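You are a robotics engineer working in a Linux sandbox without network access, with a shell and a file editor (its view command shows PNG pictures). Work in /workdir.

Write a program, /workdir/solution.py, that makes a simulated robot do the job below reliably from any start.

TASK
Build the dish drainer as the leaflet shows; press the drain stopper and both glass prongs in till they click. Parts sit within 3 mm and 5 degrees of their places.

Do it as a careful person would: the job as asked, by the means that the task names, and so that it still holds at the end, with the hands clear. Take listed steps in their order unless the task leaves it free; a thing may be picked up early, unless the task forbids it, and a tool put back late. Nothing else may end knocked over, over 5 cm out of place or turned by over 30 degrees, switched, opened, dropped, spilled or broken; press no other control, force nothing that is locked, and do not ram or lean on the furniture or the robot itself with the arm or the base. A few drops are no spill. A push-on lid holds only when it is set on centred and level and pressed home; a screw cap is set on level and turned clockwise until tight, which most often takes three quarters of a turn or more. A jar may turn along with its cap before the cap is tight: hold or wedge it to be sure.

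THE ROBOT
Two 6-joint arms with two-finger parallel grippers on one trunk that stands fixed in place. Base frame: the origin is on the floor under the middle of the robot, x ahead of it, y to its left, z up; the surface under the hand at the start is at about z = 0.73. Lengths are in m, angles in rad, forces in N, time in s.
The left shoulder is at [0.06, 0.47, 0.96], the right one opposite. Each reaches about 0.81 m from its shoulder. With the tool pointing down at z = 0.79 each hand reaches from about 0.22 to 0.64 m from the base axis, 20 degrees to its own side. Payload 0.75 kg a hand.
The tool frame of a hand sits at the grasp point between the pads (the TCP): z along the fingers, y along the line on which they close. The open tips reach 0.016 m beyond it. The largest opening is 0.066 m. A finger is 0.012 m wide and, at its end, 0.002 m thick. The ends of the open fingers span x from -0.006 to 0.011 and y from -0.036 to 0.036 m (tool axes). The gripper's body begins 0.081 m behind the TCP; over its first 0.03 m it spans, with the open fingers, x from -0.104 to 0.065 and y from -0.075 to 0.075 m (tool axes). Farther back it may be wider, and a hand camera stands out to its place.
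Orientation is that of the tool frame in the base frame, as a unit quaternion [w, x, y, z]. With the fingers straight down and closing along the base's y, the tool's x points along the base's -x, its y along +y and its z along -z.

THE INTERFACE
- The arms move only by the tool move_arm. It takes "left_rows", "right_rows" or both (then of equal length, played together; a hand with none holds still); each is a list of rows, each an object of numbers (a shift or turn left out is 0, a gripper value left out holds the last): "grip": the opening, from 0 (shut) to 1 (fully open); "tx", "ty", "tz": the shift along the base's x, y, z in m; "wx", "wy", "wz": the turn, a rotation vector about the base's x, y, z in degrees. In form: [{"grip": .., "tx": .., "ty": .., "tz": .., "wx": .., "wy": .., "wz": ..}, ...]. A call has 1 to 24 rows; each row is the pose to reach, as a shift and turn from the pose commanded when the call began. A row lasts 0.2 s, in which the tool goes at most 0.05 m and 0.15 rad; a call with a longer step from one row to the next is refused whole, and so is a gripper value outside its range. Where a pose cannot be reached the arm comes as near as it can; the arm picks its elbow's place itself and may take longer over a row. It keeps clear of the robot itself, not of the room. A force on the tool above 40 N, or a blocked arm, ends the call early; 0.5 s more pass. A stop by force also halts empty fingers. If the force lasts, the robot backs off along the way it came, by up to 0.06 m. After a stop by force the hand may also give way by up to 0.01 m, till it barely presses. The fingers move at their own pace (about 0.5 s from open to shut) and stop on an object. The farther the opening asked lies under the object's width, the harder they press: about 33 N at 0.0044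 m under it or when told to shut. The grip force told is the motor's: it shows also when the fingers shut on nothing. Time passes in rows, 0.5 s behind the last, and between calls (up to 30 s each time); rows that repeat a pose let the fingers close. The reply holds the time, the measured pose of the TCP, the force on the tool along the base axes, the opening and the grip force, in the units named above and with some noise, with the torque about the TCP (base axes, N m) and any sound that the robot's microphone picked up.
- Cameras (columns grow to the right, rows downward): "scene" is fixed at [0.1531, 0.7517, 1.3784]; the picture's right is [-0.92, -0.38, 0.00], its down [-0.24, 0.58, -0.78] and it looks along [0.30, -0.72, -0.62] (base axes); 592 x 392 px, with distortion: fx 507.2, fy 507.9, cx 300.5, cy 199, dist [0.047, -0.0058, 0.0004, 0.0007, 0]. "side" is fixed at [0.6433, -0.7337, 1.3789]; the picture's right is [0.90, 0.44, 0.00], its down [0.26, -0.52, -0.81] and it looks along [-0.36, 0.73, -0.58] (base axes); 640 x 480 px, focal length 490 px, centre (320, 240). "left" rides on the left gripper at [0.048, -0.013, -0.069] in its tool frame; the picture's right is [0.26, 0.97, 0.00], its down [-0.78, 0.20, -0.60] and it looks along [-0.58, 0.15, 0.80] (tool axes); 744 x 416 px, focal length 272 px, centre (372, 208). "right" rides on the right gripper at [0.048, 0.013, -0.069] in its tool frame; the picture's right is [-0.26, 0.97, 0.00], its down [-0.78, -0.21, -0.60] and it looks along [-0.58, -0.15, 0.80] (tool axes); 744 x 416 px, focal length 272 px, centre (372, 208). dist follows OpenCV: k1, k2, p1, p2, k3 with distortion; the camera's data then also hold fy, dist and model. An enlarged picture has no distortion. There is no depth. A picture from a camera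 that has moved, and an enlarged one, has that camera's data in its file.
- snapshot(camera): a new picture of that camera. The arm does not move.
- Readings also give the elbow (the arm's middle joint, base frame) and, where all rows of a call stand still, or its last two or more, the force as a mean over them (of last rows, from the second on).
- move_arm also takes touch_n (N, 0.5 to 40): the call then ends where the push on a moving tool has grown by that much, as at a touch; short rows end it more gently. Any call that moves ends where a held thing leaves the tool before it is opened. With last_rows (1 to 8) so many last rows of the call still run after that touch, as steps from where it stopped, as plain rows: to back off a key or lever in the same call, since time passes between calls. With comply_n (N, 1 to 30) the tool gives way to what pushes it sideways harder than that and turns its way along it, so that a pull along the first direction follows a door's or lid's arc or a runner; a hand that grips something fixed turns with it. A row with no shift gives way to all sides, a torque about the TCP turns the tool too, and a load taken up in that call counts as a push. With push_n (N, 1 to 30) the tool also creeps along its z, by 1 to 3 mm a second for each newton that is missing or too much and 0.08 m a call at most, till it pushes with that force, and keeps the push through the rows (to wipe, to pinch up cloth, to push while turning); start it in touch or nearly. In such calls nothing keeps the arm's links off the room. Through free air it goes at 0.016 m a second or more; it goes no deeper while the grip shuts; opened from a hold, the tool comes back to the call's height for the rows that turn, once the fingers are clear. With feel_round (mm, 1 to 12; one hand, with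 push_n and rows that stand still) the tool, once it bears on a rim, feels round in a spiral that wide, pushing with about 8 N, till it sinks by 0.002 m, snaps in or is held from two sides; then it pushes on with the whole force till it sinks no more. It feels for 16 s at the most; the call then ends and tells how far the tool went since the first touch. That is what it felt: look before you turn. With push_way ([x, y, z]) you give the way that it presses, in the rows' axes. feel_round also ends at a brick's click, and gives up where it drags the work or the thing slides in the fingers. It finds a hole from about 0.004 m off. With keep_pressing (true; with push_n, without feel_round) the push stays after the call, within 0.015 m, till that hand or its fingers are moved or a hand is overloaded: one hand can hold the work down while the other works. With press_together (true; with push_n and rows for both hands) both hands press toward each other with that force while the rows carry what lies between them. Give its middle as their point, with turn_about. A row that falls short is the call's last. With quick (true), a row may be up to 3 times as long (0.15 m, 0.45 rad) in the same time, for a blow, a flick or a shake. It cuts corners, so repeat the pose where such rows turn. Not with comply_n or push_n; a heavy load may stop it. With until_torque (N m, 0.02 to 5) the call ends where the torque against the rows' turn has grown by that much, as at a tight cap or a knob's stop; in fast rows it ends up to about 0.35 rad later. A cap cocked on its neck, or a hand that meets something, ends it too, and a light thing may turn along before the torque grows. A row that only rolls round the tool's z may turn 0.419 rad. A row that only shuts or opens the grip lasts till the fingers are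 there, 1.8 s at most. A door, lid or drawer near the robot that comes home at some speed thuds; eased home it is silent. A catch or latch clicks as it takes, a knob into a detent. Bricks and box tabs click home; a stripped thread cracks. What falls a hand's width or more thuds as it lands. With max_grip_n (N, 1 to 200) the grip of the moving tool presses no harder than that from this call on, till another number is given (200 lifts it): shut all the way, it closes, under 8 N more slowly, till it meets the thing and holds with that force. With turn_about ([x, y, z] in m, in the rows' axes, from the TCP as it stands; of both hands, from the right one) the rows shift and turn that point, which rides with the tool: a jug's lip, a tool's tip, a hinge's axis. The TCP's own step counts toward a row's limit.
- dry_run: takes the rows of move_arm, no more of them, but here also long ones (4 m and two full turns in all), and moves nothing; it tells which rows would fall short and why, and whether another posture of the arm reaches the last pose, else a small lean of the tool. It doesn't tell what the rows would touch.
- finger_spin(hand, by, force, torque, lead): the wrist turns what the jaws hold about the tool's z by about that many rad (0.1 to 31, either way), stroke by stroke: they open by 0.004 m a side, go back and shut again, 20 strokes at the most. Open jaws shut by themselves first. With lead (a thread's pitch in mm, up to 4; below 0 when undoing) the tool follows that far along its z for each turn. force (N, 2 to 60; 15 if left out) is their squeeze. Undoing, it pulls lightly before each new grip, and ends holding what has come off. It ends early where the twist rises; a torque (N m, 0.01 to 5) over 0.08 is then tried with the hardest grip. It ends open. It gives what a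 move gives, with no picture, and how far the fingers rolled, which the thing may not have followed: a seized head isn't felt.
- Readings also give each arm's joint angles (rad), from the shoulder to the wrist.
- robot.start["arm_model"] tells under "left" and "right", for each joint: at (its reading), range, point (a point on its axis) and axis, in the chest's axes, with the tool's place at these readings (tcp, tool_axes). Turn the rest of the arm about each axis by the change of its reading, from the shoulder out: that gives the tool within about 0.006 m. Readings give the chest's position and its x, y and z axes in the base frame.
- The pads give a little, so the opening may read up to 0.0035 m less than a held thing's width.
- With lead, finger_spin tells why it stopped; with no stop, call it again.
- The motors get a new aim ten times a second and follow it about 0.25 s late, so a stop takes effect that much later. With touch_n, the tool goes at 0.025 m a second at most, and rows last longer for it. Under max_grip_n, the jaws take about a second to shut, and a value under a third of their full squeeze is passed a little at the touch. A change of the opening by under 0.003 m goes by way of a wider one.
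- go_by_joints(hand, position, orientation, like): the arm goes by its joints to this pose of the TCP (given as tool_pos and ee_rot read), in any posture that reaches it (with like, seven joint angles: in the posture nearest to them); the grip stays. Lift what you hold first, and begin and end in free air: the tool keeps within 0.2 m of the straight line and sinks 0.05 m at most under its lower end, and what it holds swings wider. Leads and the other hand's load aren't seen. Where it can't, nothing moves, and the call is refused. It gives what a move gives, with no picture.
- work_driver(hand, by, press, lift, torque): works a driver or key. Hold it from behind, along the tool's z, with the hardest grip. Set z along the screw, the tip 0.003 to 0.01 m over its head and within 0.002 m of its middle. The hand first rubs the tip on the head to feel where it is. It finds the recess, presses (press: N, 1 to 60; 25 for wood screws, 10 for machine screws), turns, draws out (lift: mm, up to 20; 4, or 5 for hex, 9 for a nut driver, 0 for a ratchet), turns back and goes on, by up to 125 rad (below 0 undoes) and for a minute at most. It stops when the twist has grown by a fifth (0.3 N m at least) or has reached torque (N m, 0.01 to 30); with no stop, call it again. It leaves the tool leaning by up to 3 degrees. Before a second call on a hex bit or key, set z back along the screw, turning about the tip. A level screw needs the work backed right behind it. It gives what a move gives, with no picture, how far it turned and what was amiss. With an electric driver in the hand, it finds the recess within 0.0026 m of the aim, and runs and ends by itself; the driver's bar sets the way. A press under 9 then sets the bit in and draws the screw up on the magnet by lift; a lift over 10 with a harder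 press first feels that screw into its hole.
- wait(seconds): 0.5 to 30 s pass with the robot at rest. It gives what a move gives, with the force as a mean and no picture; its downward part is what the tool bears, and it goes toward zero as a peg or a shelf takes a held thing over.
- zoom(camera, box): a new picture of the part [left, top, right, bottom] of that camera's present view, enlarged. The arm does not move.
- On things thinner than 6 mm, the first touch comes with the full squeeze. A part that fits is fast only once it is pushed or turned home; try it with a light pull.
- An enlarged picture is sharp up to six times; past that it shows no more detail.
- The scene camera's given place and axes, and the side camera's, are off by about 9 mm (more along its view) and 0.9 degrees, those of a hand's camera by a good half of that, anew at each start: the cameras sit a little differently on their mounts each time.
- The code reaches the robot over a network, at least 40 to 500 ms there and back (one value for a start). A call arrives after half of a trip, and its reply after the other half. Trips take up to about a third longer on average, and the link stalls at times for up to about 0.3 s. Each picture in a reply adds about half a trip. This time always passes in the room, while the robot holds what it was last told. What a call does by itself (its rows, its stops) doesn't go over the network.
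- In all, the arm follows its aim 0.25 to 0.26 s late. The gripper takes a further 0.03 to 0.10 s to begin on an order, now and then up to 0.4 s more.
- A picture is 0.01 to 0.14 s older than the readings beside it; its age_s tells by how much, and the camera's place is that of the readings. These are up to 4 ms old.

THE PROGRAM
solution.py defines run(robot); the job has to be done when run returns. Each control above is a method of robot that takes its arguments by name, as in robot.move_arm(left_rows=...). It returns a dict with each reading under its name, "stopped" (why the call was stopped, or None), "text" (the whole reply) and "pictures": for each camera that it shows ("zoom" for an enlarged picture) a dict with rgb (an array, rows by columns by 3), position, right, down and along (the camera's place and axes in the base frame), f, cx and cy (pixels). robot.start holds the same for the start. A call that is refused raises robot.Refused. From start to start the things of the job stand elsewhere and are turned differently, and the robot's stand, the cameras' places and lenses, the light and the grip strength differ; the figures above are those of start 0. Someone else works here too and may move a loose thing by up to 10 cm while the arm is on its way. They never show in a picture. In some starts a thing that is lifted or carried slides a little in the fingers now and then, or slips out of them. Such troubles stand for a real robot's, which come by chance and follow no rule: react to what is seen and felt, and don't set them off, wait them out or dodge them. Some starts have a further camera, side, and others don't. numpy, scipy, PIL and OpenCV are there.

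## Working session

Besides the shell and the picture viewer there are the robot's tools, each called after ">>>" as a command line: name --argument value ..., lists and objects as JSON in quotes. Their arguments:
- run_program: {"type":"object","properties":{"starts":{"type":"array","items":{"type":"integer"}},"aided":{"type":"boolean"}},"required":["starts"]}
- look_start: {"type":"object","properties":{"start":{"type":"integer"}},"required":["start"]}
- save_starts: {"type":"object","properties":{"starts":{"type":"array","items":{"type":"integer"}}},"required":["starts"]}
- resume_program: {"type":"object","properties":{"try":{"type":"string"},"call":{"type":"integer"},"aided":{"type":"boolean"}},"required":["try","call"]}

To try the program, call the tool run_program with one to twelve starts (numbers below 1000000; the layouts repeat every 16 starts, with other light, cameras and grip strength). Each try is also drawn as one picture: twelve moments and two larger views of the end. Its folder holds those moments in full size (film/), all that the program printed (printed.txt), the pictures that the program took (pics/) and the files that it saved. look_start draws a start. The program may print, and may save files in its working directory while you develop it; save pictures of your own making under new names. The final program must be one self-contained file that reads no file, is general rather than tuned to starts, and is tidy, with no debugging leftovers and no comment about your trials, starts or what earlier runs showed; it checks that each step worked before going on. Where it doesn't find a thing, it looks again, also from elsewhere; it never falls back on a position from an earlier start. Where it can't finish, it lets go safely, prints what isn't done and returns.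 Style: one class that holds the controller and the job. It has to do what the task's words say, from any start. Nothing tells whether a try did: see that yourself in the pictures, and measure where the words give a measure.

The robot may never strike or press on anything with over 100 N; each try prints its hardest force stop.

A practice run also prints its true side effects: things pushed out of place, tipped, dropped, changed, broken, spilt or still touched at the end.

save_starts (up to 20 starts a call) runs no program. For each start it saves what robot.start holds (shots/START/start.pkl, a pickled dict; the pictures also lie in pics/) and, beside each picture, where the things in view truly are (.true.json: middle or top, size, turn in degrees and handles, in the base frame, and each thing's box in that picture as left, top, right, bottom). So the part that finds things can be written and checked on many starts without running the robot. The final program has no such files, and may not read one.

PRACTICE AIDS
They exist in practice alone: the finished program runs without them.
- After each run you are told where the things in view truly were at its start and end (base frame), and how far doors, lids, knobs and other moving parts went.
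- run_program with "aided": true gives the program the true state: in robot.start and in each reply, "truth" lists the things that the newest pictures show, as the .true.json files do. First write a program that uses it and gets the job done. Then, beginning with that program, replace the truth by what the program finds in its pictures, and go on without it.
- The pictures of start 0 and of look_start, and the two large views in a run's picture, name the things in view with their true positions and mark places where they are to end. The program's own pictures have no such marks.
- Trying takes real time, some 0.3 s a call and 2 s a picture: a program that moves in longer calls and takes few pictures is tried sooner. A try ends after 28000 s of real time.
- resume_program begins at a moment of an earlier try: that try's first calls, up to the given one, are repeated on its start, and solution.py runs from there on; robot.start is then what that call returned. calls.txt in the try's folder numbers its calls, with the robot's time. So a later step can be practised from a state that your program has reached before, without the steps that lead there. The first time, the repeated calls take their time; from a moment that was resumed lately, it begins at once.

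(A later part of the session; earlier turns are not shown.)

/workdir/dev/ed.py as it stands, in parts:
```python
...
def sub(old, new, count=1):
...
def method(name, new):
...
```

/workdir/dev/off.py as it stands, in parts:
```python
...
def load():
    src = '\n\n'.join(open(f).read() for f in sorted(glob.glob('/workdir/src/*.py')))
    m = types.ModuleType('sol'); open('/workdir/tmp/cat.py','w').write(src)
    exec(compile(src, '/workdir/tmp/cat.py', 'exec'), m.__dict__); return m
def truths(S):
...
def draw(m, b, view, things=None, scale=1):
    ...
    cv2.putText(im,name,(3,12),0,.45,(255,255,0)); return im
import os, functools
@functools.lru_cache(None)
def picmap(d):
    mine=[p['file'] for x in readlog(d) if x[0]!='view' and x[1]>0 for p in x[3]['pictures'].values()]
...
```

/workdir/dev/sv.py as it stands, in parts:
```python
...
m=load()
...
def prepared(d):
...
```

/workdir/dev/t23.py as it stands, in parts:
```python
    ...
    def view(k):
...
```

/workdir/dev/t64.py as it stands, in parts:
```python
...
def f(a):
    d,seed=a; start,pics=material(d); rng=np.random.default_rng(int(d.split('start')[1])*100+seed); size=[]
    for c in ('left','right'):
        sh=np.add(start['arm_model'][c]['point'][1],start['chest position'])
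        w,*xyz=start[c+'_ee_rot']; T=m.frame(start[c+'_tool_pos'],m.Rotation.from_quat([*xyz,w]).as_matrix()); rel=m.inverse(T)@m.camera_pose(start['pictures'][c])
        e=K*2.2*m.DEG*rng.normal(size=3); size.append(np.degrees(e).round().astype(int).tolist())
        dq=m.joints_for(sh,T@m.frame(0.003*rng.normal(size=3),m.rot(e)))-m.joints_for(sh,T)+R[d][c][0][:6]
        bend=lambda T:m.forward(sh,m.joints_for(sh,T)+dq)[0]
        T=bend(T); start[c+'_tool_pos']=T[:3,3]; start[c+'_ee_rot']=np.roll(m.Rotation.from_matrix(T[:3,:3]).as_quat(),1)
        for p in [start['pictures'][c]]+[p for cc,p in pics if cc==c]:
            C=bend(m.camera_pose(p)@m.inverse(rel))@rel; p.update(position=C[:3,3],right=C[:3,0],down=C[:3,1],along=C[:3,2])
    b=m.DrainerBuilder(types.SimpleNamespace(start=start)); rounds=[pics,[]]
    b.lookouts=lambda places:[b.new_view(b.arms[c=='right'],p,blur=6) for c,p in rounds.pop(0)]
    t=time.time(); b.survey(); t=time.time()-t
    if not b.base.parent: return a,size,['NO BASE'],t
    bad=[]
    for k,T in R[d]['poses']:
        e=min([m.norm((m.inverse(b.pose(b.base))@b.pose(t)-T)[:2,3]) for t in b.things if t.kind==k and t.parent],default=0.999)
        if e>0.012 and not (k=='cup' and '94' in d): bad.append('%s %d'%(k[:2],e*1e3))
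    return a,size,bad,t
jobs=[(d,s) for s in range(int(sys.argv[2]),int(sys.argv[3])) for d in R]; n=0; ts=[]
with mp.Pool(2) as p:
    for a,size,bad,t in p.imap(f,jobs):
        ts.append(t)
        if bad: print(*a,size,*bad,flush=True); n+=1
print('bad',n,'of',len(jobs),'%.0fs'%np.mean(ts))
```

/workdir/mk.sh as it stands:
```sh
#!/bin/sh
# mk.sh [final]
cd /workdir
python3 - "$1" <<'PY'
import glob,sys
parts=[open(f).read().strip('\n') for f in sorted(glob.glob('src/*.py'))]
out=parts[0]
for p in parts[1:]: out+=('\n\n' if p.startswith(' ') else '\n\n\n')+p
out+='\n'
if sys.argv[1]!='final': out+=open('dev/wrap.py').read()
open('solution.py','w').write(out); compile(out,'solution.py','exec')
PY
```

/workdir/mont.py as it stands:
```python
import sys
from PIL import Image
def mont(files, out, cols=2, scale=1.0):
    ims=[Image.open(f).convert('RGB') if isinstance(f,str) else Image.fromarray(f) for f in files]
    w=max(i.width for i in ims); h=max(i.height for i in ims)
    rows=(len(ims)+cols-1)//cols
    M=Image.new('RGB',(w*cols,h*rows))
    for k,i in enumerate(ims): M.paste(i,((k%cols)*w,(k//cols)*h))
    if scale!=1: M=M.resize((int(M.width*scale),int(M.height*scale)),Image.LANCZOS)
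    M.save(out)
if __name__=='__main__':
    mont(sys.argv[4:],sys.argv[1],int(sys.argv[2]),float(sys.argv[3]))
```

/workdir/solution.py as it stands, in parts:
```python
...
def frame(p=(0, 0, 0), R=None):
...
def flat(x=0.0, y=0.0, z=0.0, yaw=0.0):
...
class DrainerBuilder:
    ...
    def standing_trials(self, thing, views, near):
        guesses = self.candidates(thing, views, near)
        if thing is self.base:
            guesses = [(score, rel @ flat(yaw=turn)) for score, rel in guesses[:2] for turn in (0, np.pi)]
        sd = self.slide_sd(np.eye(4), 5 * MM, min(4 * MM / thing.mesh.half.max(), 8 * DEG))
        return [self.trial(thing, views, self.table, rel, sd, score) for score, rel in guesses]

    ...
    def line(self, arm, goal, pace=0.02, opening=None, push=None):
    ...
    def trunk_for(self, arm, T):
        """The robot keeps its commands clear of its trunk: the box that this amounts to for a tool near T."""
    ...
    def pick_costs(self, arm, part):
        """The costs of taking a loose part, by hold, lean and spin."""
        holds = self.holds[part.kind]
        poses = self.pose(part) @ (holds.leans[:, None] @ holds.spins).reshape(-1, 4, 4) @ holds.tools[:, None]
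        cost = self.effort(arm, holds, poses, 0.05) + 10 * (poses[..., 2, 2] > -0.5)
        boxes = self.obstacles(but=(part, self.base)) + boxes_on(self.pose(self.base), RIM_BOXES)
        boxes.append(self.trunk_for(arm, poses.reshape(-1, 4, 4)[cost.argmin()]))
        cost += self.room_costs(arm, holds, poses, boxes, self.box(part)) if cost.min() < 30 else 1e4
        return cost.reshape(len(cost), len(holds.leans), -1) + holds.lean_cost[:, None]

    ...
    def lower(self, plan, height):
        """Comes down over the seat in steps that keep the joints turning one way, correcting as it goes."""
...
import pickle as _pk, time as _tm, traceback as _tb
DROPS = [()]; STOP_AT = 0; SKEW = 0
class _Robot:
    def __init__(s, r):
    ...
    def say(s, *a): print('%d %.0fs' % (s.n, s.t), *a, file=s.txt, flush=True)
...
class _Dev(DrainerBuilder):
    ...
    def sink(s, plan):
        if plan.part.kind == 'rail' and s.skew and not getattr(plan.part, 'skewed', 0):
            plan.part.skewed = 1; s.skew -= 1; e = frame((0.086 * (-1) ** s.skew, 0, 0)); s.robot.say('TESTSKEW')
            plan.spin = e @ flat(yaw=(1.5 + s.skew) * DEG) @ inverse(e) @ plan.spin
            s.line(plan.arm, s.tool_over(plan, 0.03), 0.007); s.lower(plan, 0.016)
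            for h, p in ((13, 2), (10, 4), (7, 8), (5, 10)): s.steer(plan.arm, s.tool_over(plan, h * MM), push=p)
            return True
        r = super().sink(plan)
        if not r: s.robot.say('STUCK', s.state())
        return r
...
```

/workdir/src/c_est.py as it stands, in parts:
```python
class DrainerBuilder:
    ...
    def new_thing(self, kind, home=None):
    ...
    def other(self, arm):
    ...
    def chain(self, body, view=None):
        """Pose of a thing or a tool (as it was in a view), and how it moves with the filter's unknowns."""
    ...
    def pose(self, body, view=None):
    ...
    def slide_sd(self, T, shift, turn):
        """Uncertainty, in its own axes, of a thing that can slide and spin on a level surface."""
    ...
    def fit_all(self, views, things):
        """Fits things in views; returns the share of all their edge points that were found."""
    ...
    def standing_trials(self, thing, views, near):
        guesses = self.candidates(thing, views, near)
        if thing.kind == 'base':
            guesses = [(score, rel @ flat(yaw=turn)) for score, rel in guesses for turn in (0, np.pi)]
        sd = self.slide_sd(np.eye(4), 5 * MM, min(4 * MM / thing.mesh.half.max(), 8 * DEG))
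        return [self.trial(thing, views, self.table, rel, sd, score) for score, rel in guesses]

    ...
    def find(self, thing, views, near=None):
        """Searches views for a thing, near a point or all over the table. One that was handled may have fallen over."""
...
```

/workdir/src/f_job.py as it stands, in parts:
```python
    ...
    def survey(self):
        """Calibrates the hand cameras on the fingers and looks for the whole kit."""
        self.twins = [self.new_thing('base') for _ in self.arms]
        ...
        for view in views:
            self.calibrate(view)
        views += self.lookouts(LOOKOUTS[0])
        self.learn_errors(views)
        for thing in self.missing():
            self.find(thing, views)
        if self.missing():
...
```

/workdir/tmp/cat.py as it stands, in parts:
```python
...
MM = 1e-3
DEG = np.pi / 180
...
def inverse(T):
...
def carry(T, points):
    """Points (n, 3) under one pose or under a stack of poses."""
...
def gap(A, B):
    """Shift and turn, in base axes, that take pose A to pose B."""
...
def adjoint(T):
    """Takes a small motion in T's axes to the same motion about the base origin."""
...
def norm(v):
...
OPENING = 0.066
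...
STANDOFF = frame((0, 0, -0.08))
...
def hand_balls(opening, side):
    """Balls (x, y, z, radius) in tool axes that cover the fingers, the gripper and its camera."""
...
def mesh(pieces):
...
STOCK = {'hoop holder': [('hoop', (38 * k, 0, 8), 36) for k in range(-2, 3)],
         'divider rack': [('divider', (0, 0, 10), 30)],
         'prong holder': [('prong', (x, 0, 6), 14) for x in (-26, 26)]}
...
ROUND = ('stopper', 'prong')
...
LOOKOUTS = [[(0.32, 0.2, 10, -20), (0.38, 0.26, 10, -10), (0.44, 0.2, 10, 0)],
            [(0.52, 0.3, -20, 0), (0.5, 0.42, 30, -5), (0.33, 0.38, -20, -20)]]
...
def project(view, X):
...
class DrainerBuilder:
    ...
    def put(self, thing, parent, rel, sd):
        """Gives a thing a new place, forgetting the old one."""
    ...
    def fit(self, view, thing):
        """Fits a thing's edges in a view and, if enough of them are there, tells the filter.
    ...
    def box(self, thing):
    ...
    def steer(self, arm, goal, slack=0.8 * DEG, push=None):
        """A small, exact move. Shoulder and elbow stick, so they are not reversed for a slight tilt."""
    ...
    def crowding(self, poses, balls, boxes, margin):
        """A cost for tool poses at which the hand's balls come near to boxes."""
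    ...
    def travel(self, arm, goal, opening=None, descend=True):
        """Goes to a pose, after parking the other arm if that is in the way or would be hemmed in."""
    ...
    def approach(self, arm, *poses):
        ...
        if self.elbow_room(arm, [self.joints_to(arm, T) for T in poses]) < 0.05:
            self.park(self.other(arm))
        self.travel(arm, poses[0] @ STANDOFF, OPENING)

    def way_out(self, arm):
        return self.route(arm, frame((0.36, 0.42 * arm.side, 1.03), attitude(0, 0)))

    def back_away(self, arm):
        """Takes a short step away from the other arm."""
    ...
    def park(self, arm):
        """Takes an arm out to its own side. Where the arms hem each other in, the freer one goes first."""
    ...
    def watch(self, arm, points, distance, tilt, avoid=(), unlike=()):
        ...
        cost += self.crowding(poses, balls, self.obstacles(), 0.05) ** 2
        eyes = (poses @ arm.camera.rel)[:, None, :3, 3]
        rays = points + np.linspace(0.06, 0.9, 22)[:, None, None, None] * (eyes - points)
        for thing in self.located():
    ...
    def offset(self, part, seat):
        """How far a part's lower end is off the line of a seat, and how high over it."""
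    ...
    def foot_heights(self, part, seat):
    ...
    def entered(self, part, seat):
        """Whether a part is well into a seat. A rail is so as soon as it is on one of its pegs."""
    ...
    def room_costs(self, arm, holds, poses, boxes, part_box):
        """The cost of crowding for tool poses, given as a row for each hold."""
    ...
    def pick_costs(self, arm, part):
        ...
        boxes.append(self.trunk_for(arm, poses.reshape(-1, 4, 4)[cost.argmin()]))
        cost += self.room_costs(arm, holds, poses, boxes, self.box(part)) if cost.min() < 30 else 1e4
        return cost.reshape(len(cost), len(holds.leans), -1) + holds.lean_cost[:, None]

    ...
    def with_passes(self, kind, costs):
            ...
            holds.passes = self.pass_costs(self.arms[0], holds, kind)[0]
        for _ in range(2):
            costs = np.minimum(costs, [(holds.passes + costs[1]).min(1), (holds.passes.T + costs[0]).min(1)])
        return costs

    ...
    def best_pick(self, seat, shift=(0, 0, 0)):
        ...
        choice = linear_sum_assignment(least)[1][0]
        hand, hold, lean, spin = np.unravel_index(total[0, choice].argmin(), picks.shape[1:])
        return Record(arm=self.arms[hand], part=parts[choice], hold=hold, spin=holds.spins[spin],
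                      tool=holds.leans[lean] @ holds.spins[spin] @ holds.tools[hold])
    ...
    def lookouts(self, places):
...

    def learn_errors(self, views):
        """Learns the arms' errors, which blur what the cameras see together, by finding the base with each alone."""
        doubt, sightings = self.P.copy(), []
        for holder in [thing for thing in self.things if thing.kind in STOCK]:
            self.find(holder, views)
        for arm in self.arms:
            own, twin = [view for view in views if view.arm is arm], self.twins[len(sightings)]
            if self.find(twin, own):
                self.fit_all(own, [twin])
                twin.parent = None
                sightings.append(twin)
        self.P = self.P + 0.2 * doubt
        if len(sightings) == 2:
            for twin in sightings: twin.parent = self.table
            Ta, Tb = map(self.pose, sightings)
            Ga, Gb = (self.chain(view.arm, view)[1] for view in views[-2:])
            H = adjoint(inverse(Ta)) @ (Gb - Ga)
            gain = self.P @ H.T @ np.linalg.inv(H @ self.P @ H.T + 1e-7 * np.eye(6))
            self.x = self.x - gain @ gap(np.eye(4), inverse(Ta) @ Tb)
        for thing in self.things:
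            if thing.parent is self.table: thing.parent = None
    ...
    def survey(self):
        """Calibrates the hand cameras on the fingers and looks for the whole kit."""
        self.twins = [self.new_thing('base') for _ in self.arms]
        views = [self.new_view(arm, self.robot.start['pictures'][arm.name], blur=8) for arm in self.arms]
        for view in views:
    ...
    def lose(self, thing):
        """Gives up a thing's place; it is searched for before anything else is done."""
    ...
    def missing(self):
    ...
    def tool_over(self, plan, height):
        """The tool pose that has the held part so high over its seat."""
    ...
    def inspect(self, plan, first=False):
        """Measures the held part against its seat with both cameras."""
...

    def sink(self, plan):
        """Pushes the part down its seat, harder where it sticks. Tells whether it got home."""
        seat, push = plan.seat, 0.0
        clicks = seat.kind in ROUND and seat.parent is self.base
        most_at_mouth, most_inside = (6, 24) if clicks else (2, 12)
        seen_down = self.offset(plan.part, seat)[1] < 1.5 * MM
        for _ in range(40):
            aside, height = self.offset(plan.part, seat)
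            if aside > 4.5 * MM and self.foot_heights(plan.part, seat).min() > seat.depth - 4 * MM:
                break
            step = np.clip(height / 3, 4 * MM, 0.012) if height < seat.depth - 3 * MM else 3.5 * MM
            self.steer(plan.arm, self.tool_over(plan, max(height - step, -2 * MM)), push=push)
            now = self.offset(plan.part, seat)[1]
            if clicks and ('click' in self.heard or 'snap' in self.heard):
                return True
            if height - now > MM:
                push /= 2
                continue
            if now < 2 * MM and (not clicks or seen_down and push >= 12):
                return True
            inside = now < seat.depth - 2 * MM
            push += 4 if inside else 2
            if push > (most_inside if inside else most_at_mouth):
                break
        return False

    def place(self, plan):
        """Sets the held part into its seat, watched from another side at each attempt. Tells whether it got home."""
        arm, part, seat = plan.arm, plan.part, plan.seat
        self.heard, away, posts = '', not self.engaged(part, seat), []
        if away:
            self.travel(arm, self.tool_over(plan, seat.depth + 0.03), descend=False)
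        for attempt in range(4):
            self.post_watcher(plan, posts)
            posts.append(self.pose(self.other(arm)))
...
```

```bash
cd /workdir/dev; python3 - <<'E'
from ed import *
method('learn_errors','''
    def learn_errors(self, views):
        """Learns the arms' errors roughly, so that their views agree: from the holders, and where each sees the base."""
        kit, doubt, sightings = self.missing(), self.P.copy(), []
        for holder in [thing for thing in kit if thing.kind in STOCK]:
            self.find(holder, views)
        for arm in self.arms:
            own = [view for view in views if view.arm is arm]
            if self.find(self.base, own):
                self.fit_all(own, [self.base])
                sightings.append((self.pose(self.base), self.chain(arm)[1]))
        for thing in kit:
            thing.parent = None
        self.P, self.first_place = self.P + 0.2 * doubt, None
        if len(sightings) == 2:
            (Ta, Ga), (Tb, Gb) = sightings
            H, split = adjoint(inverse(Ta)) @ (Gb - Ga), gap(np.eye(4), inverse(Ta) @ Tb)
            if norm(split[:3]) < 0.15 and norm(split[3:]) < 25 * DEG:
                self.x = self.x - self.P @ H.T @ np.linalg.solve(H @ self.P @ H.T, split)
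''')
sub("""        self.twins = [self.new_thing('base') for _ in self.arms]
""","")
sub("        if thing.kind == 'base':\n            guesses","        if thing is self.base:\n            guesses")
E
timeout 578 python3 t64.py 1.5 4 9
```

```text
028_start77 4 [[-3, 5, 4], [5, 5, 4]] cu 484
030_start211 5 [[-3, -6, 1], [3, 7, 2]] NO BASE
028_start77 5 [[0, 4, 5], [1, 3, 1]] ho 25 ra 31
028_start94 6 [[1, -10, 5], [-4, 5, -6]] ho 86 ra 32
029_start68 6 [[3, 5, 4], [1, -1, 2]] NO BASE
028_start76 7 [[2, -1, -3], [10, 4, 3]] ho 21 ra 20
028_start56 7 [[-7, 1, -1], [-2, -1, 0]] ho 25
028_start63 7 [[-3, 0, 1], [-6, 2, -2]] pr 15
031_start210 8 [[5, 4, 2], [-3, -3, -8]] ho 47 ra 21
bad 9 of 105 10s
```

```bash
cd /workdir/dev; for a in "030_start211 5" "028_start77 5" "029_start68 6" "028_start56 7" "028_start77 4"; do python3 t65.py 1.5 $a | head -7 | cut -c1-130; done
```

```text
[[-3, -6, 1], [3, 7, 2]]
hoop True [-2.8 -4.5  0.4] [-0. -0.  0.] 4:63 6:66 6:31 4:53 0:26 6:21
pron False [-2.8 -4.5  0.4] [-0. -0.  0.] 5:19 3:21 1:16 7:14 6:17 1:62 3:20
divi True [-2.8 -4.5  0.4] [0.9 0.9 0.5] 7:58 5:59
base True [-3.2 -5.   0.4] [0.9 0.9 0.5] 6:28 0:28 6:69 4:75 2:13 4:15 2:10 4:13
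base False [-3.1 -5.3  0.6] [0.9 0.9 0.5] 7:34 5:14 7:35 1:38 5:09 7:17 7:15 1:13
base False [-3.1 -5.3  0.6] [0.9 0.9 0.5] 6:29 4:25 7:48 1:19 7:40 6:34 1:39 4:73
[[0, 4, 5], [1, 3, 1]]
hoop True [ 0.8 -0.1 -3.7] [ 1.5 -3.6 -3.3] 6:66 2:31 5:77
pron True [ 0.6 -0.1 -3.2] [ 1.  -1.9 -4. ] 1:84 5:42
divi True [ 0.8 -0.1 -2.6] [ 1.2 -1.6 -3.3] 5:60 7:52 0:16 0:29 5:16 2:24 6:32 0:52
base False [ 0.8 -0.1 -2.6] [ 1.2 -1.6 -3.3] 6:31 0:32 6:65 4:09 6:20 0:23 4:02 0:22
base True [ 0.8  0.1 -2.3] [ 1.8 -1.1 -3.5] 7:33 5:24 7:62 1:27 7:16 5:23 1:08 7:08
base True [ 0.7 -0.1 -1.4] [ 1.8  1.4 -0.8] 7:36 6:24 5:26 0:35 7:74 1:76 6:20 4:10
[[3, 5, 4], [1, -1, 2]]
hoop True [ 1.3 -0.4 -5.2] [-0.3 -2.8  1. ] 6:59 2:33 1:23
pron True [ 1.4 -0.4 -5.1] [-0.1 -2.4  1.2] 1:58 7:85 6:22
divi False [ 1.4 -0.4 -5.1] [-0.1 -2.4  1.2] 3:61 1:52 2:08 0:02 6:26 0:33
base False [ 1.4 -0.4 -5.1] [-0.1 -2.4  1.2] 6:22 0:25 6:45 4:18 4:09 0:16 6:30 4:18
base True [ 1.3 -0.4 -4.9] [ 0.5 -2.1  1.4] 7:31 5:13 1:72 7:69
base False [ 1.3 -0.4 -4.9] [ 0.8 -1.8  1.7] 6:11 0:16 1:19 5:07 1:25 6:12 7:15 4:16
[[-7, 1, -1], [-2, -1, 0]]
hoop True [-4.8 -2.1  0.4] [-1.2 -2.   1.7] 4:63 0:53 3:75 0:53 2:68 3:76
pron True [-5.  -2.2  0.8] [-1.7 -1.3  1.3] 1:85 7:84 1:24 5:36
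divi True [-4.9 -2.3  0.8] [-1.7 -1.4  1.3] 1:65 3:63
base True [-4.8 -2.1  0.7] [-1.8 -1.4  1.2] 6:28 0:22 4:34 6:56
base True [-4.9 -2.1  1.1] [-2.  -1.1  1.6] 7:53 1:34 1:76 7:78
base True [-5.  -2.4  3. ] [-2.4 -0.8  2.8] 7:54 0:17 6:27 5:23 1:77 7:78 6:56 4:28
[[-3, 5, 4], [5, 5, 4]]
hoop False [-0.  0.  0.] [-0. -0.  0.] 6:68 2:28
pron True [-0.  0.  0.] [ 3.8  1.5 -5.6] 1:82 5:41 6:57 2:38 6:39 4:28 1:49 7:14
divi True [-0.  0.  0.] [ 4.3  1.8 -0.7] 2:35 0:40 5:57 3:41 0:24 2:35 0:13 4:22
base False [-0.  0.  0.] [ 4.3  1.8 -0.7] 6:26 0:27 6:59 4:16
base True [-0.  0.  0.] [5.1 3.  0.4] 7:37 5:25 7:74 1:77 3:11 5:11 3:13 5:18
base False [-0.  0.  0.] [5.3 3.4 2. ] 0:21 4:09 5:23 3:22 0:33 7:23 1:27 6:24
```

```bash
cd /workdir/dev; cp ../src/f_job.py ../tmp/f_job_twin.py; python3 - <<'E'
from ed import *
method('learn_errors','''
    def learn_errors(self, views):
        """Learns the arms' errors roughly, so that their views agree, from how each view alone shows the base."""
        before, sightings = (self.x, self.P), []
        for view in views:
            if self.find(self.base, [view]):
                support = self.fit(view, self.base)[0]
                sightings.append((support, view, inverse(self.pose(view.camera, view)) @ self.pose(self.base), self.base.rel))
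            (self.x, self.P), self.first_place = map(np.copy, before), None
        sightings = sorted([s for s in sightings if s[0] > 0.6], key=lambda s: -s[0])
        self.dbg = []
        for k, (support, view, seen, rel) in enumerate(sightings):
            if not k:
                self.put(self.base, self.table, rel, self.slide_sd(rel, 0.1, 20 * DEG))
            (C, Gc), (T, G) = self.chain(view.camera, view), self.chain(self.base)
            H, miss = adjoint(inverse(T)) @ (G - Gc), gap(np.eye(4), inverse(T) @ C @ seen)
            stiffness = np.linalg.inv(H @ self.P @ H.T + np.diag(np.repeat([3 * MM, DEG], 3)) ** 2)
            self.dbg.append('%s%02d/%d' % (view.arm.name[0], 100 * support, miss @ stiffness @ miss))
            if miss @ stiffness @ miss < 80:
                gain = self.P @ H.T @ stiffness
                self.x, self.P = self.x + gain @ miss, self.P - gain @ H @ self.P
        self.base.parent = None
''')
s=open('t64.py').read()
s=s.replace("    if not b.base.parent: return a,size,['NO BASE'],t","    size+=getattr(b,'dbg',[])\n    if not b.base.parent: return a,size,['NO BASE'],t").replace("if bad: print(*a,size,*bad,flush=True); n+=1","if bad or os.environ.get('V'): print(*a,*size,*bad,flush=True); n+=bool(bad)")
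open('t64.py','w').write(s)
E
V=1 timeout 578 python3 t64.py 1.5 5 6
```

```text
028_start76 5 [3, 0, 0] [7, 1, 0] l78/1 r63/12 pr 999 di 999 ra 32 st 999 cu 21
027_start60 5 [-3, 4, -1] [0, -7, 3] r74/6 r73/4 l68/2 l62/4181
028_start56 5 [2, 2, -2] [-2, -1, -1] r81/0 r80/0 l74/1
026_start48 5 [2, -2, -2] [1, -1, -3] r78/0 l78/1 r76/0 r75/0 r72/0 l65/4099
025_start34 5 [1, 1, 2] [-1, 3, 4] l83/0 r76/2
028_start94 5 [-5, 2, -3] [-3, 1, -1] r81/1 r75/0 r74/0 ho 42 ra 20
030_start208 5 [1, 7, -3] [0, 4, 2] r74/1 r70/0 l69/7 r68/1 r66/2 l60/4123
028_start63 5 [-2, 2, 1] [6, 3, 5] r75/3 l73/10 l71/4 st 999
025_start32 5 [-4, -6, 4] [-3, -3, -4]
030_start206 5 [2, 3, 0] [1, 2, -1] r82/0 l79/2 r79/0 r77/0
031_start209 5 [0, -2, 2] [5, 1, 0] l81/2 l73/0
031_start210 5 [2, 2, -2] [0, -3, -1]
031_start203 5 [1, -2, 2] [4, -7, -1] l77/0 r69/5
030_start211 5 [-3, -6, 1] [3, 7, 2] l77/6 l71/2 di 22 cu 20
029_start68 5 [5, 3, -8] [-1, 4, -1] r77/1 r74/0 l73/11 l72/2 l71/2 l65/9
025_start37 5 [1, -5, 4] [-4, 2, -2] l79/3 r75/6 r69/1
029_start70 5 [3, -1, 6] [-3, 3, 5] r81/1 r78/1 r77/0 r73/0 l73/3 l61/3998
028_start55 5 [0, -5, 3] [0, -2, -3] r79/0 r78/1 r76/0 r75/0
029_start73 5 [1, 4, 1] [-4, 4, 8] r80/5 l80/6 r78/1
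028_start74 5 [1, 3, 1] [-6, -4, 1] l79/2 l75/0 l74/0
028_start77 5 [0, 4, 5] [1, 3, 1] r77/0 r71/1 ho 52 ra 27
bad 5 of 21 10s
```

```bash
cd /workdir/dev; cp ../tmp/f_job_twin.py ../src/f_job.py; python3 - <<'E'
from ed import *
sub("""        self.learn_errors(views)
""","""        for _ in range(2):
            self.learn_errors(views)
""")
E
timeout 578 python3 t64.py 1.5 4 8
```

```text
028_start77 4 [-3, 5, 4] [5, 5, 4] ho 44 ra 62
030_start211 5 [-3, -6, 1] [3, 7, 2] pr 999 di 17 cu 17
028_start77 5 [0, 4, 5] [1, 3, 1] ho 36
028_start94 6 [1, -10, 5] [-4, 5, -6] ho 78 ra 32
029_start68 6 [3, 5, 4] [1, -1, 2] NO BASE
028_start76 7 [2, -1, -3] [10, 4, 3] NO BASE
028_start56 7 [-7, 1, -1] [-2, -1, 0] ho 27
028_start63 7 [-3, 0, 1] [-6, 2, -2] st 999
bad 8 of 84 12s
```

```bash
cd /workdir/dev; cp ../tmp/f_job_twin.py ../src/f_job.py; python3 - <<'E'
s=open('t64.py').read()
s=s.replace("; n=0; ts=[]","; n=0; ts=[]\nif not jobs: jobs=[(d,s) for k,s in [(77,4),(211,5),(77,5),(94,6),(68,6),(76,7),(56,7),(63,7),(210,8),(76,5)] for d in R if d.endswith('start%d'%k)]")
open('t64.py','w').write(s)
s=open('off.py').read()
s=s.replace("    m = types.ModuleType('sol');","    import os\n    for a,b in eval(os.environ.get('SUB','[]')): assert a in src,a; src=src.replace(a,b)\n    m = types.ModuleType('sol');")
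open('off.py','w').write(s)
E
t(){ echo "== $1"; SUB="$1" python3 t64.py 1.5 0 0 | sed 's/\[.*\]//;s/.*start//' | tr '\n' ';'; echo; }
t "[('size=(700, 6)','size=(6000, 6)')]"
t "[('sum(1)), 30) * shrink','sum(1)), 50) * shrink')]"
t "[('self.slide_sd(np.eye(4), 5 * MM, min(4 * MM / thing.mesh.half.max(), 8 * DEG))','self.slide_sd(np.eye(4), 10 * MM, min(12 * MM / thing.mesh.half.max(), 8 * DEG))')]"
t "[('for _ in range(4):\n            (C, Gc)','for _ in range(6):\n            (C, Gc)'),('shrink == 1 and spread.mean() > 1.5','spread.mean() > 1.5 / shrink ** 0.7'),('self.best_guess(J, S,','self.best_guess(J, S * shrink ** 2,'),('shrink *= 0.3','shrink *= 0.5 if spread.mean() > 8 else 0.3')]"
```

```text
== [('size=(700, 6)','size=(6000, 6)')]
77 4  ho 45 ra 63;77 5  NO BASE;94 6  ho 86 ra 32;68 6  NO BASE;76 7  ho 22 ra 20;210 8  ho 77 ra 248;bad 6 of 10 16s;
== [('sum(1)), 30) * shrink','sum(1)), 50) * shrink')]
77 4  cu 481;77 5  NO BASE;94 6  ho 68 ra 57;68 6  NO BASE;76 7  ho 75 ra 64;63 7  ho 13 ra 15;210 8  NO BASE;bad 7 of 10 11s;
== [('self.slide_sd(np.eye(4), 5 * MM, min(4 * MM / thing.mesh.half.max(), 8 * DEG))','self.slide_sd(np.eye(4), 10 * MM, min(12 * MM / thing.mesh.half.max(), 8 * DEG))')]
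63 7  pr 999 di 999;210 8  ho 77 ra 248;bad 2 of 10 10s;
== [('for _ in range(4):\n            (C, Gc)','for _ in range(6):\n            (C, Gc)'),('shrink == 1 and spread.mean() > 1.5','spread.mean() > 1.5 / shrink ** 0.7'),('self.best_guess(J, S,','self.best_guess(J, S * shrink ** 2,'),('shrink *= 0.3','shrink *= 0.5 if spread.mean() > 8 else 0.3')]
77 4  ho 46 ra 63 cu 382;77 5  NO BASE;94 6  ho 87 ra 31;68 6  NO BASE;56 7  ho 24;210 8  ho 77 di 999 ra 248;bad 6 of 10 11s;
```

```bash
cd /workdir/dev; t(){ echo "== $1 $2 $3"; SUB="[('self.slide_sd(np.eye(4), 5 * MM, min(4 * MM / thing.mesh.half.max(), 8 * DEG))','self.slide_sd(np.eye(4), $1 * MM, min($2 * MM / thing.mesh.half.max(), 8 * DEG))'),('size=(700, 6)','size=($3, 6)')]" python3 t64.py 1.5 0 0 | sed 's/\[.*\]//;s/.*start//' | tr '\n' ';'; echo; }
t 5 12 700; t 15 12 700; t 15 20 700; t 10 12 3000; t 15 16 3000; t 22 16 3000
```

```text
== 5 12 700
68 6  NO BASE;210 8  ho 77 ra 247;bad 2 of 10 10s;
== 15 12 700
77 4  ho 34;210 8  ho 77 ra 248;bad 2 of 10 10s;
== 15 20 700
210 8  ho 37 ra 248;bad 1 of 10 10s;
== 10 12 3000
63 7  ho 13 pr 999 di 999 st 999;210 8  ho 77 ra 248;bad 2 of 10 12s;
== 15 16 3000
bad 0 of 10 12s;
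== 22 16 3000
bad 0 of 10 12s;
```

```bash
cd /workdir/dev; python3 - <<'E'
from ed import *
sub("self.slide_sd(np.eye(4), 5 * MM, min(4 * MM / thing.mesh.half.max(), 8 * DEG))","self.slide_sd(np.eye(4), 0.015, min(0.016 / thing.mesh.half.max(), 8 * DEG))")
sub("size=(700, 6)","size=(max(700, int(400 * width.mean())), 6)")
E
timeout 578 python3 t64.py 1.5 9 13
```

```text
030_start206 9 [-1, 1, 4] [4, 1, -1] cu 999
031_start209 11 [6, 5, 1] [3, 1, -6] ho 12
028_start63 12 [0, 5, -1] [1, 6, 1] st 999
bad 3 of 84 11s
```

```bash
cd /workdir/dev; timeout 578 python3 sv.py $(cat ../tmp/surveys.txt | cut -d' ' -f1-70) > ../tmp/sv2.txt; cat > svs.py <<'E'
import re,sys,numpy as np
L=open(sys.argv[1]).read().splitlines(); S=[]
for l in L:
    s=[int(x) for x in re.findall(r'[a-z] (\d\d)/',l.split('|')[1])]; S.append(s)
    if 'XXX' in l.split('|')[1] or '(' in l: print(l)
print(len(L),np.min(S,0),np.percentile(S,10,axis=0),np.median(S,0))
E
python3 svs.py ../tmp/sv2.txt
```

```text
030_211      ba 71 ba 71 | ba 70/62~34 ho 66/69 pr 74/70 di 64/68 ra 83/86 ra 83/83 st 73/56 cu 69/52(53/33) 13s
030_205      ba 66 ba 75 | ba 75/54~30 ho 70/64 pr 78/72 di 67/60 ra 84/90 ra 84/82 st 74/69 cu 60/34(52/29) 13s
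028_77       ba 71 ba 76 | ba 78/53~30 ho 70/68 pr 79/72 di 65/56 ra 86/92 ra 84/82 st 73/73 cu 66/36(58/22) 12s
029_73       ba 77 ba 77 | ba 78/59~26 ho 68/65 XXXpr 42/72 di 64/74 ra 83/84 ra 83/84 st 71/60 cu 77/58 12s
027_61       ba 74 ba 73 | ba 74/52~28 ho 69/67 pr 77/77 di 63/62 ra 84/93 ra 82/83 st 71/72 cu 57/37(50/29) 11s
028_57       ba 80 ba 74 | ba 76/53~29 ho 67/65 pr 75/71 di 65/72(62/43) ra 85/84 ra 82/85 st 72/59 cu 71/58 12s
028_51       ba 74 ba 74 | ba 72/62~33 ho 66/71 pr 77/72(77/36) di 68/68 ra 84/86 ra 84/83 st 74/59 cu 77/59 11s
026_45       ba 69 ba 74 | ba 75/55~30 ho 69/68 pr 79/76 di 63/62 ra 85/94 ra 83/83 st 74/73 cu 64/36(52/28) 10s
025_39       ba 75 ba 74 | ba 74/65~33 ho 69/68 pr 79/75 di 65/58(63/29) ra 86/86 ra 84/81 st 64/59 cu 73/51 9s
023_29       ba 69 ba 74 | ba 74/58~29 ho 70/68 pr 79/75 di 65/62 ra 85/92 ra 82/82 st 72/73 cu 61/40(53/29) 10s
70 [66 64 42 47 81 77 53 46] [70.  66.  71.9 59.9 83.  81.  66.  61.9] [73.  69.  78.  64.  84.  83.  71.5 71. ]
```

```bash
cd /workdir/dev; python3 - <<'E'
from ed import *
sub("""        sd = self.slide_sd(np.eye(4), 0.015, min(0.016 / thing.mesh.half.max(), 8 * DEG))
""","""        # Until the base is found, the arms' errors leave the guesses much in doubt.
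        shift = 5 * MM if self.base.parent else 0.015
        sd = self.slide_sd(np.eye(4), shift, min(shift / thing.mesh.half.max(), 8 * DEG))
""")
E
cat > t66.py <<'E'
from sv import *
ims=[]
for d in sys.argv[1:]:
    b,r=prepared(d); r.append([]); nv=b.new_view; V=[]
    def n(*a,**k): V.append(nv(*a,**k)); return V[-1]
    b.new_view=n; b.survey(); cup=[t for t in b.things if t.kind=='cup'][0]; T=b.pose(cup)
    print(d,T[:2,3].round(3),[t['centre'] for t in truths(int(d.split('start')[1])) if t['name']=='cutlery cup'])
    for v in V:
        u,w=m.project(v,m.carry(m.inverse(b.pose(v.camera,v))@T,[[0,0,.05]]))[0].astype(int)
        if 0<u<744 and 0<w<416:
            im=np.pad(draw(m,b,v,[cup],2),((130,130),(130,130),(0,0)))[2*w:2*w+260,2*u:2*u+260]; ims.append(im.copy())
    for t in b.standing_trials(cup,V,None): print('   ',t.rel[:2,3].round(3),round(t.support,2),round(t.merit-t.support,2))
mont(ims,'/workdir/tmp/a.png',6)
E
python3 t66.py 030_start205 030_start206 028_start94
```

```text
030_start205 [ 0.603 -0.423] [[0.595, -0.423, 0.775]]
    [ 0.604 -0.424] 0.63 0.36
    [ 0.684 -0.224] 0.51 0.29
    [0.496 0.652] 0.37 0.22
    [ 0.66  -0.064] 0.29 0.19
030_start206 [ 0.533 -0.49 ] [[0.542, -0.487, 0.775]]
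    [ 0.556 -0.28 ] 0.32 0.26
    [ 0.556 -0.144] 0.33 0.25
    [ 0.532 -0.488] 0.48 0.19
    [ 0.556 -0.236] 0.39 0.18
028_start94 [0. 0.] [[0.542, -0.487, 0.775]]
    [ 0.556 -0.252] 0.36 0.27
    [ 0.532 -0.492] 0.42 0.24
    [ 0.556 -0.144] 0.36 0.24
    [ 0.552 -0.296] 0.35 0.2
```

View /workdir/tmp/a.png

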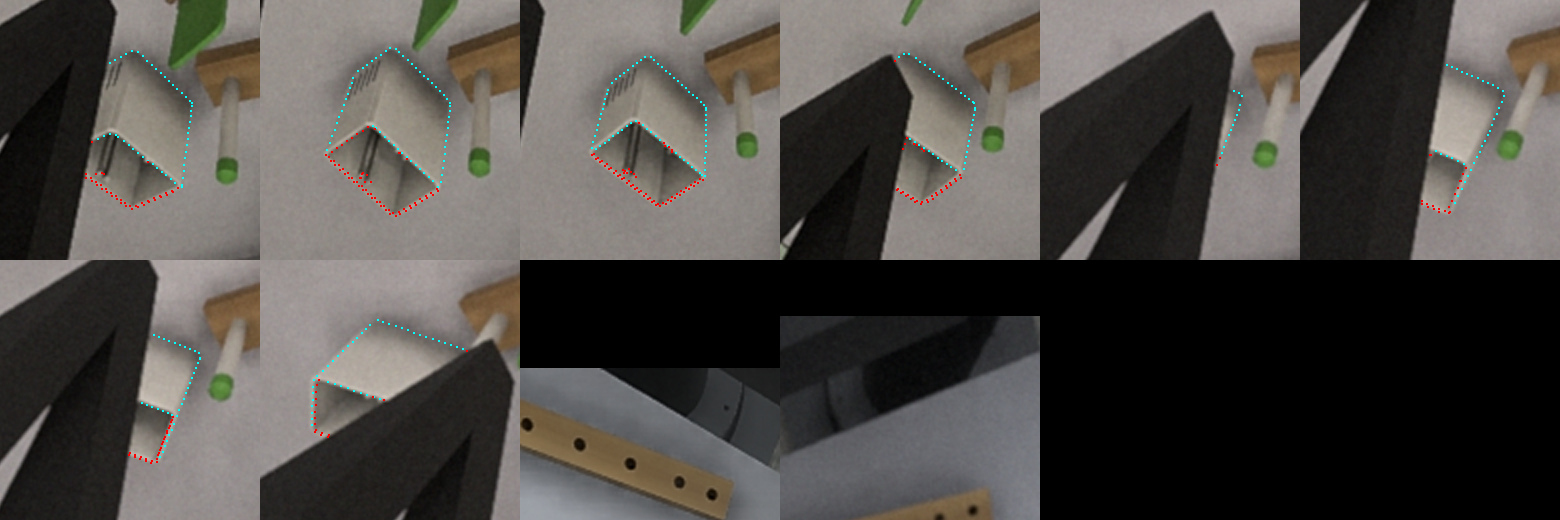

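```bash
cd /workdir/dev; python3 t9.py 0 3 5 11 14 > ../tmp/t9_before.txt 2>&1; python3 - <<'E'
from ed import *
sub("""        self.learn_errors(views)
        for thing in self.missing():
            self.find(thing, views)
        if self.missing():
            views += self.lookouts(LOOKOUTS[1])
""","""        self.learn_errors(views)
        views += self.lookouts(LOOKOUTS[1])
""")
sub('''"""Learns the arms' errors roughly, so that their views agree: from the holders, and where each sees the base."""''',
'''"""Learns the arms' errors roughly, so that their views agree: on the holders, then from each one's base."""''')
method('sink','''
    def sink(self, plan):
        """Pushes the part down its seat, harder where it sticks. Tells whether it got home."""
        part, seat, push = plan.part, plan.seat, 0.0
        clicks = seat.kind in ROUND and seat.parent is self.base
        most_at_mouth, most_inside = (6, 24) if clicks else (2, 12)
        seen_down = self.offset(part, seat)[1] < 1.5 * MM
        # A divider that misses its slot swings in the fingers instead of stopping the hand, so it must be seen in.
        in_doubt = seat.kind == 'divider'
        for _ in range(40):
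            if in_doubt and self.offset(part, seat)[1] < seat.depth - 7 * MM:
                self.inspect(plan)
                if not self.entered(part, seat):
                    break
                in_doubt = False
            aside, height = self.offset(part, seat)
            if aside > 4.5 * MM and self.foot_heights(part, seat).min() > seat.depth - 4 * MM:
                break
            step = 3.5 * MM if in_doubt or height > seat.depth - 3 * MM else np.clip(height / 3, 4 * MM, 0.012)
            self.steer(plan.arm, self.tool_over(plan, max(height - step, -2 * MM)), push=push)
            now = self.offset(part, seat)[1]
            if clicks and ('click' in self.heard or 'snap' in self.heard):
                return True
            if height - now > MM:
                push /= 2
                continue
            if now < 2 * MM and (not clicks or seen_down and push >= 12):
                return True
            inside = now < seat.depth - (5 * MM if in_doubt else 2 * MM)
            push += 4 if inside else 2
            if push > (most_inside if inside else most_at_mouth):
                break
        return False
''')
sub("""        eyes = (poses @ arm.camera.rel)[:, None, :3, 3]
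""","""        if other.held and other.held.kind == 'divider':
            # Seen on edge, as the carrier's camera sees it too, it would not show how it hangs.
            cost += 2 * np.maximum(1 - np.abs(poses[:, :3, :3] @ sight @ self.pose(other.held)[:3, 1]) / 0.55, 0)
        eyes = (poses @ arm.camera.rel)[:, None, :3, 3]
""")
sub("""        cost += self.room_costs(arm, holds, poses, boxes, self.box(part)) if cost.min() < 30 else 1e4
        return cost""","""        if cost.min() < 30:
            cost += self.room_costs(arm, holds, poses, boxes, self.box(part))
            cost += self.crowding(poses @ STANDOFF, hand_balls(OPENING, arm.side), boxes[len(self.fixtures):-1], 4 * MM)
        else:
            cost += 1e4
        return cost""")
sub("""        hand, hold, lean, spin = np.unravel_index(total[0, choice].argmin(), picks.shape[1:])
""","""        if picks[choice].min() > 3 * self.HOPELESS:
            self.lose(parts[choice])
            raise RuntimeError('the %s cannot be got at' % seat.kind)
        hand, hold, lean, spin = np.unravel_index(total[0, choice].argmin(), picks.shape[1:])
""")
sub("""            self.park(self.other(arm))
        self.travel(arm, poses[0] @ STANDOFF, OPENING)
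""","""            self.park(self.other(arm))
        try:
            self.travel(arm, poses[0] @ STANDOFF, OPENING)
        except RuntimeError:
            arm.failed.append(poses[0])
            raise
""")
E
python3 t9.py 0 3 5 11 14 > ../tmp/t9_after.txt 2>&1; diff ../tmp/t9_before.txt ../tmp/t9_after.txt | cut -c1-600; cd ..; ./mk.sh final; python3 dev/chk.py
for d in runs/02[578]_start* runs/031_*; do [ -f $d/log.txt ] && awk -v d=$(basename $d) '/PLACE divider/{on=1} on&&/steer/&&/push [1-9]/{h=$6; sub(/\].*/,"",h); if(h+0>10) printf "%s:%s/%s ", substr(d,10),h,$10} on&&/ grip /{on=0}' $d/log.txt; done
```

```text
1,5c1,5
< 0  sR5/0:0.1 rL5/0:0.1 rL35/0:1.3[SLIDE l[-10   4]] hL0/0:0.1 hL0/0:0.1 hL0/0:0.1 hL5/0:0.1 hL15/0:0.2 cR0/0:0.1 dR10/0:0.2 pR15/0:0.1 pR15/0:0.1 30s
< 3  sR20/0:0.6 rL0/0:0.1 rL35/0:1.0[SLIDE l[-10  -2]] hL0/0:0.0 hL0/0:0.0 hL0/0:0.0 hL0/0:0.1 hL10/0:0.1 cR30/0:0.4 dR40/0:0.6 pR20/0:0.1 pR30/0:0.3 23s
< 5  sR0/0:0.1 rR0/0:0.1 rR30/0:0.6[SLIDE l[-10   9]] hL0/0:0.1 hL0/0:0.1 hL0/0:0.1 hL5/0:0.1 hL15/0:0.2 cR5/0:0.0 dR0/0:0.1 pR0/0:0.0 pR0/0:0.0 24s
< 11  sR5/0:0.3 rL10/0:0.2[SLIDE l[-3  0]] rL37/0:1.9[SLIDE l[-7  1]] hL0/0:0.0 hL0/0:0.0 hL5/0:0.0 hL15/0:0.1 hL20/0:0.2 cR25/0:0.3 dR35/0:0.5 pR10/0:0.1 pR15/0:0.1 25s
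< 14  sR20/0:0.7 rR5/0:0.1 rR19/0:0.9[SLIDE r[-10   6]] hL30/0:0.3 hL50/19:1.6 hL60/0:1.7>R25/19(29) hL50/19:1.7>R20/19(29) hL60/0:1.6>R25/19(29) cR10/0:0.1 dR10/0:0.4 pR10/0:0.0 pR20/0:0.1 36s
---
> 0  sR5/0:0.1 rL5/0:0.1 rL35/0:1.3[SLIDE l[-10   4]] hL0/0:0.1 hL0/0:0.1 hL0/0:0.1 hL5/0:0.1 hL15/0:0.2 cR0/0:0.1 dR10/0:0.2 pR15/0:0.1 pR15/0:0.1 36s
> 3  sR20/0:0.6 rL0/0:0.1 rL35/0:1.0[SLIDE l[-10  -2]] hL0/0:0.0 hL0/0:0.0 hL0/0:0.0 hL0/0:0.1 hL10/0:0.1 cR30/0:0.4 dR40/0:0.6 pR20/0:0.1 pR30/0:0.3 32s
> 5  sR0/0:0.1 rR0/0:0.1 rR30/0:0.6[SLIDE l[-10   9]] hL0/0:0.1 hL0/0:0.1 hL0/0:0.1 hL5/0:0.1 hL15/0:0.2 cR5/0:0.0 dR0/0:0.1 pR0/0:0.0 pR0/0:0.0 30s
> 11  sR5/0:0.3 rL10/0:0.2[SLIDE l[-3  0]] rL37/0:1.9[SLIDE l[-7  1]] hL0/0:0.0 hL0/0:0.0 hL5/0:0.0 hL15/0:0.1 hL20/0:0.2 cR25/0:0.3 dR35/0:0.5 pR10/0:0.1 pR15/0:0.1 33s
> 14  sR20/0:0.7 rR5/0:0.1 rR19/0:0.9[SLIDE r[-10   6]] hL30/0:0.3 hL50/19:1.6 hL60/0:1.7>R25/19(29) hL50/19:1.7>R20/19(29) hL60/0:1.6>R25/19(29) cR10/0:0.1 dR10/0:0.4 pR10/0:0.0 pR20/0:0.1 45s
lines 2070 long []
58:10.4/4.0 64:69.7/4.0 64:55.0/2.0 64:43.6/1.0 51:74.5/2.0 51:60.2/1.0 52:87.1/2.0 52:87.6/2.0 52:85.9/2.0 52:86.1/1.0 52:87.4/2.0 
```

```bash
cd /workdir/dev; python3 - <<'E'
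from ed import *
sub("""        boxes.append(self.trunk_for(arm, poses.reshape(-1, 4, 4)[cost.argmin()]))
""","""        trunk = self.trunk_for(arm, poses.reshape(-1, 4, 4)[cost.argmin()])
""")
sub("self.room_costs(arm, holds, poses, boxes, self.box(part))","self.room_costs(arm, holds, poses, boxes + [trunk], self.box(part))")
sub("boxes[len(self.fixtures):-1], 4 * MM","boxes, 4 * MM")
sub("SKEW = 0\n","SKEW = 0; MISS = 1\n")
sub("""        r = super().sink(plan)
""","""        if plan.part.kind == 'divider' and MISS and not getattr(plan.part, 'missed', 0):
            k = int(round(1e4 * norm(np.array(s.robot.start['left_tool_pos'])))) % 6
            e = [frame((0.005, 0, 0)), frame((-0.005, 0, 0)), frame((0, 0.003, 0)), frame((0, -0.003, 0)), flat(0, 0.002, 0, 5 * DEG), flat(0.003, -0.002, 0, 5 * DEG)][k]
            plan.part.missed = 1; s.robot.say('TESTMISS', k); old = plan.seat.rel; plan.seat.rel = old @ e
            s.line(plan.arm, s.tool_over(plan, 0.1), 0.007); s.lower(plan, 0.086)
            def inspect(*a, **k): plan.seat.rel = old; del s.inspect; return s.inspect(*a, **k)
            s.inspect = inspect
        r = super().sink(plan)
""")
E
python3 t9.py 6 15; cd ..; ./mk.sh final; python3 dev/chk.py; ./mk.sh; cp solution.py tmp/sol_032.py
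```

```text
6  sR20/0:0.6 rL5/0:0.1 rR28/0:1.1[SLIDE r[-9  4]] hL0/0:0.0 hL0/0:0.1 hL0/0:0.1 hL5/0:0.1 hL15/0:0.2 cR5/0:0.1 dR5/0:0.1 pR0/0:0.0 pR0/0:0.0 41s
15  sR0/0:0.0 rL21/0:1.4 rL26/60:3.2!! hL0/0:0.0 hL0/0:0.0 hL0/0:0.1 hL5/0:0.1 hL15/0:0.2 cR25/0:0.3 dR35/0:0.4 pR5/0:0.0 pR15/0:0.1 32s
lines 2070 long []
```

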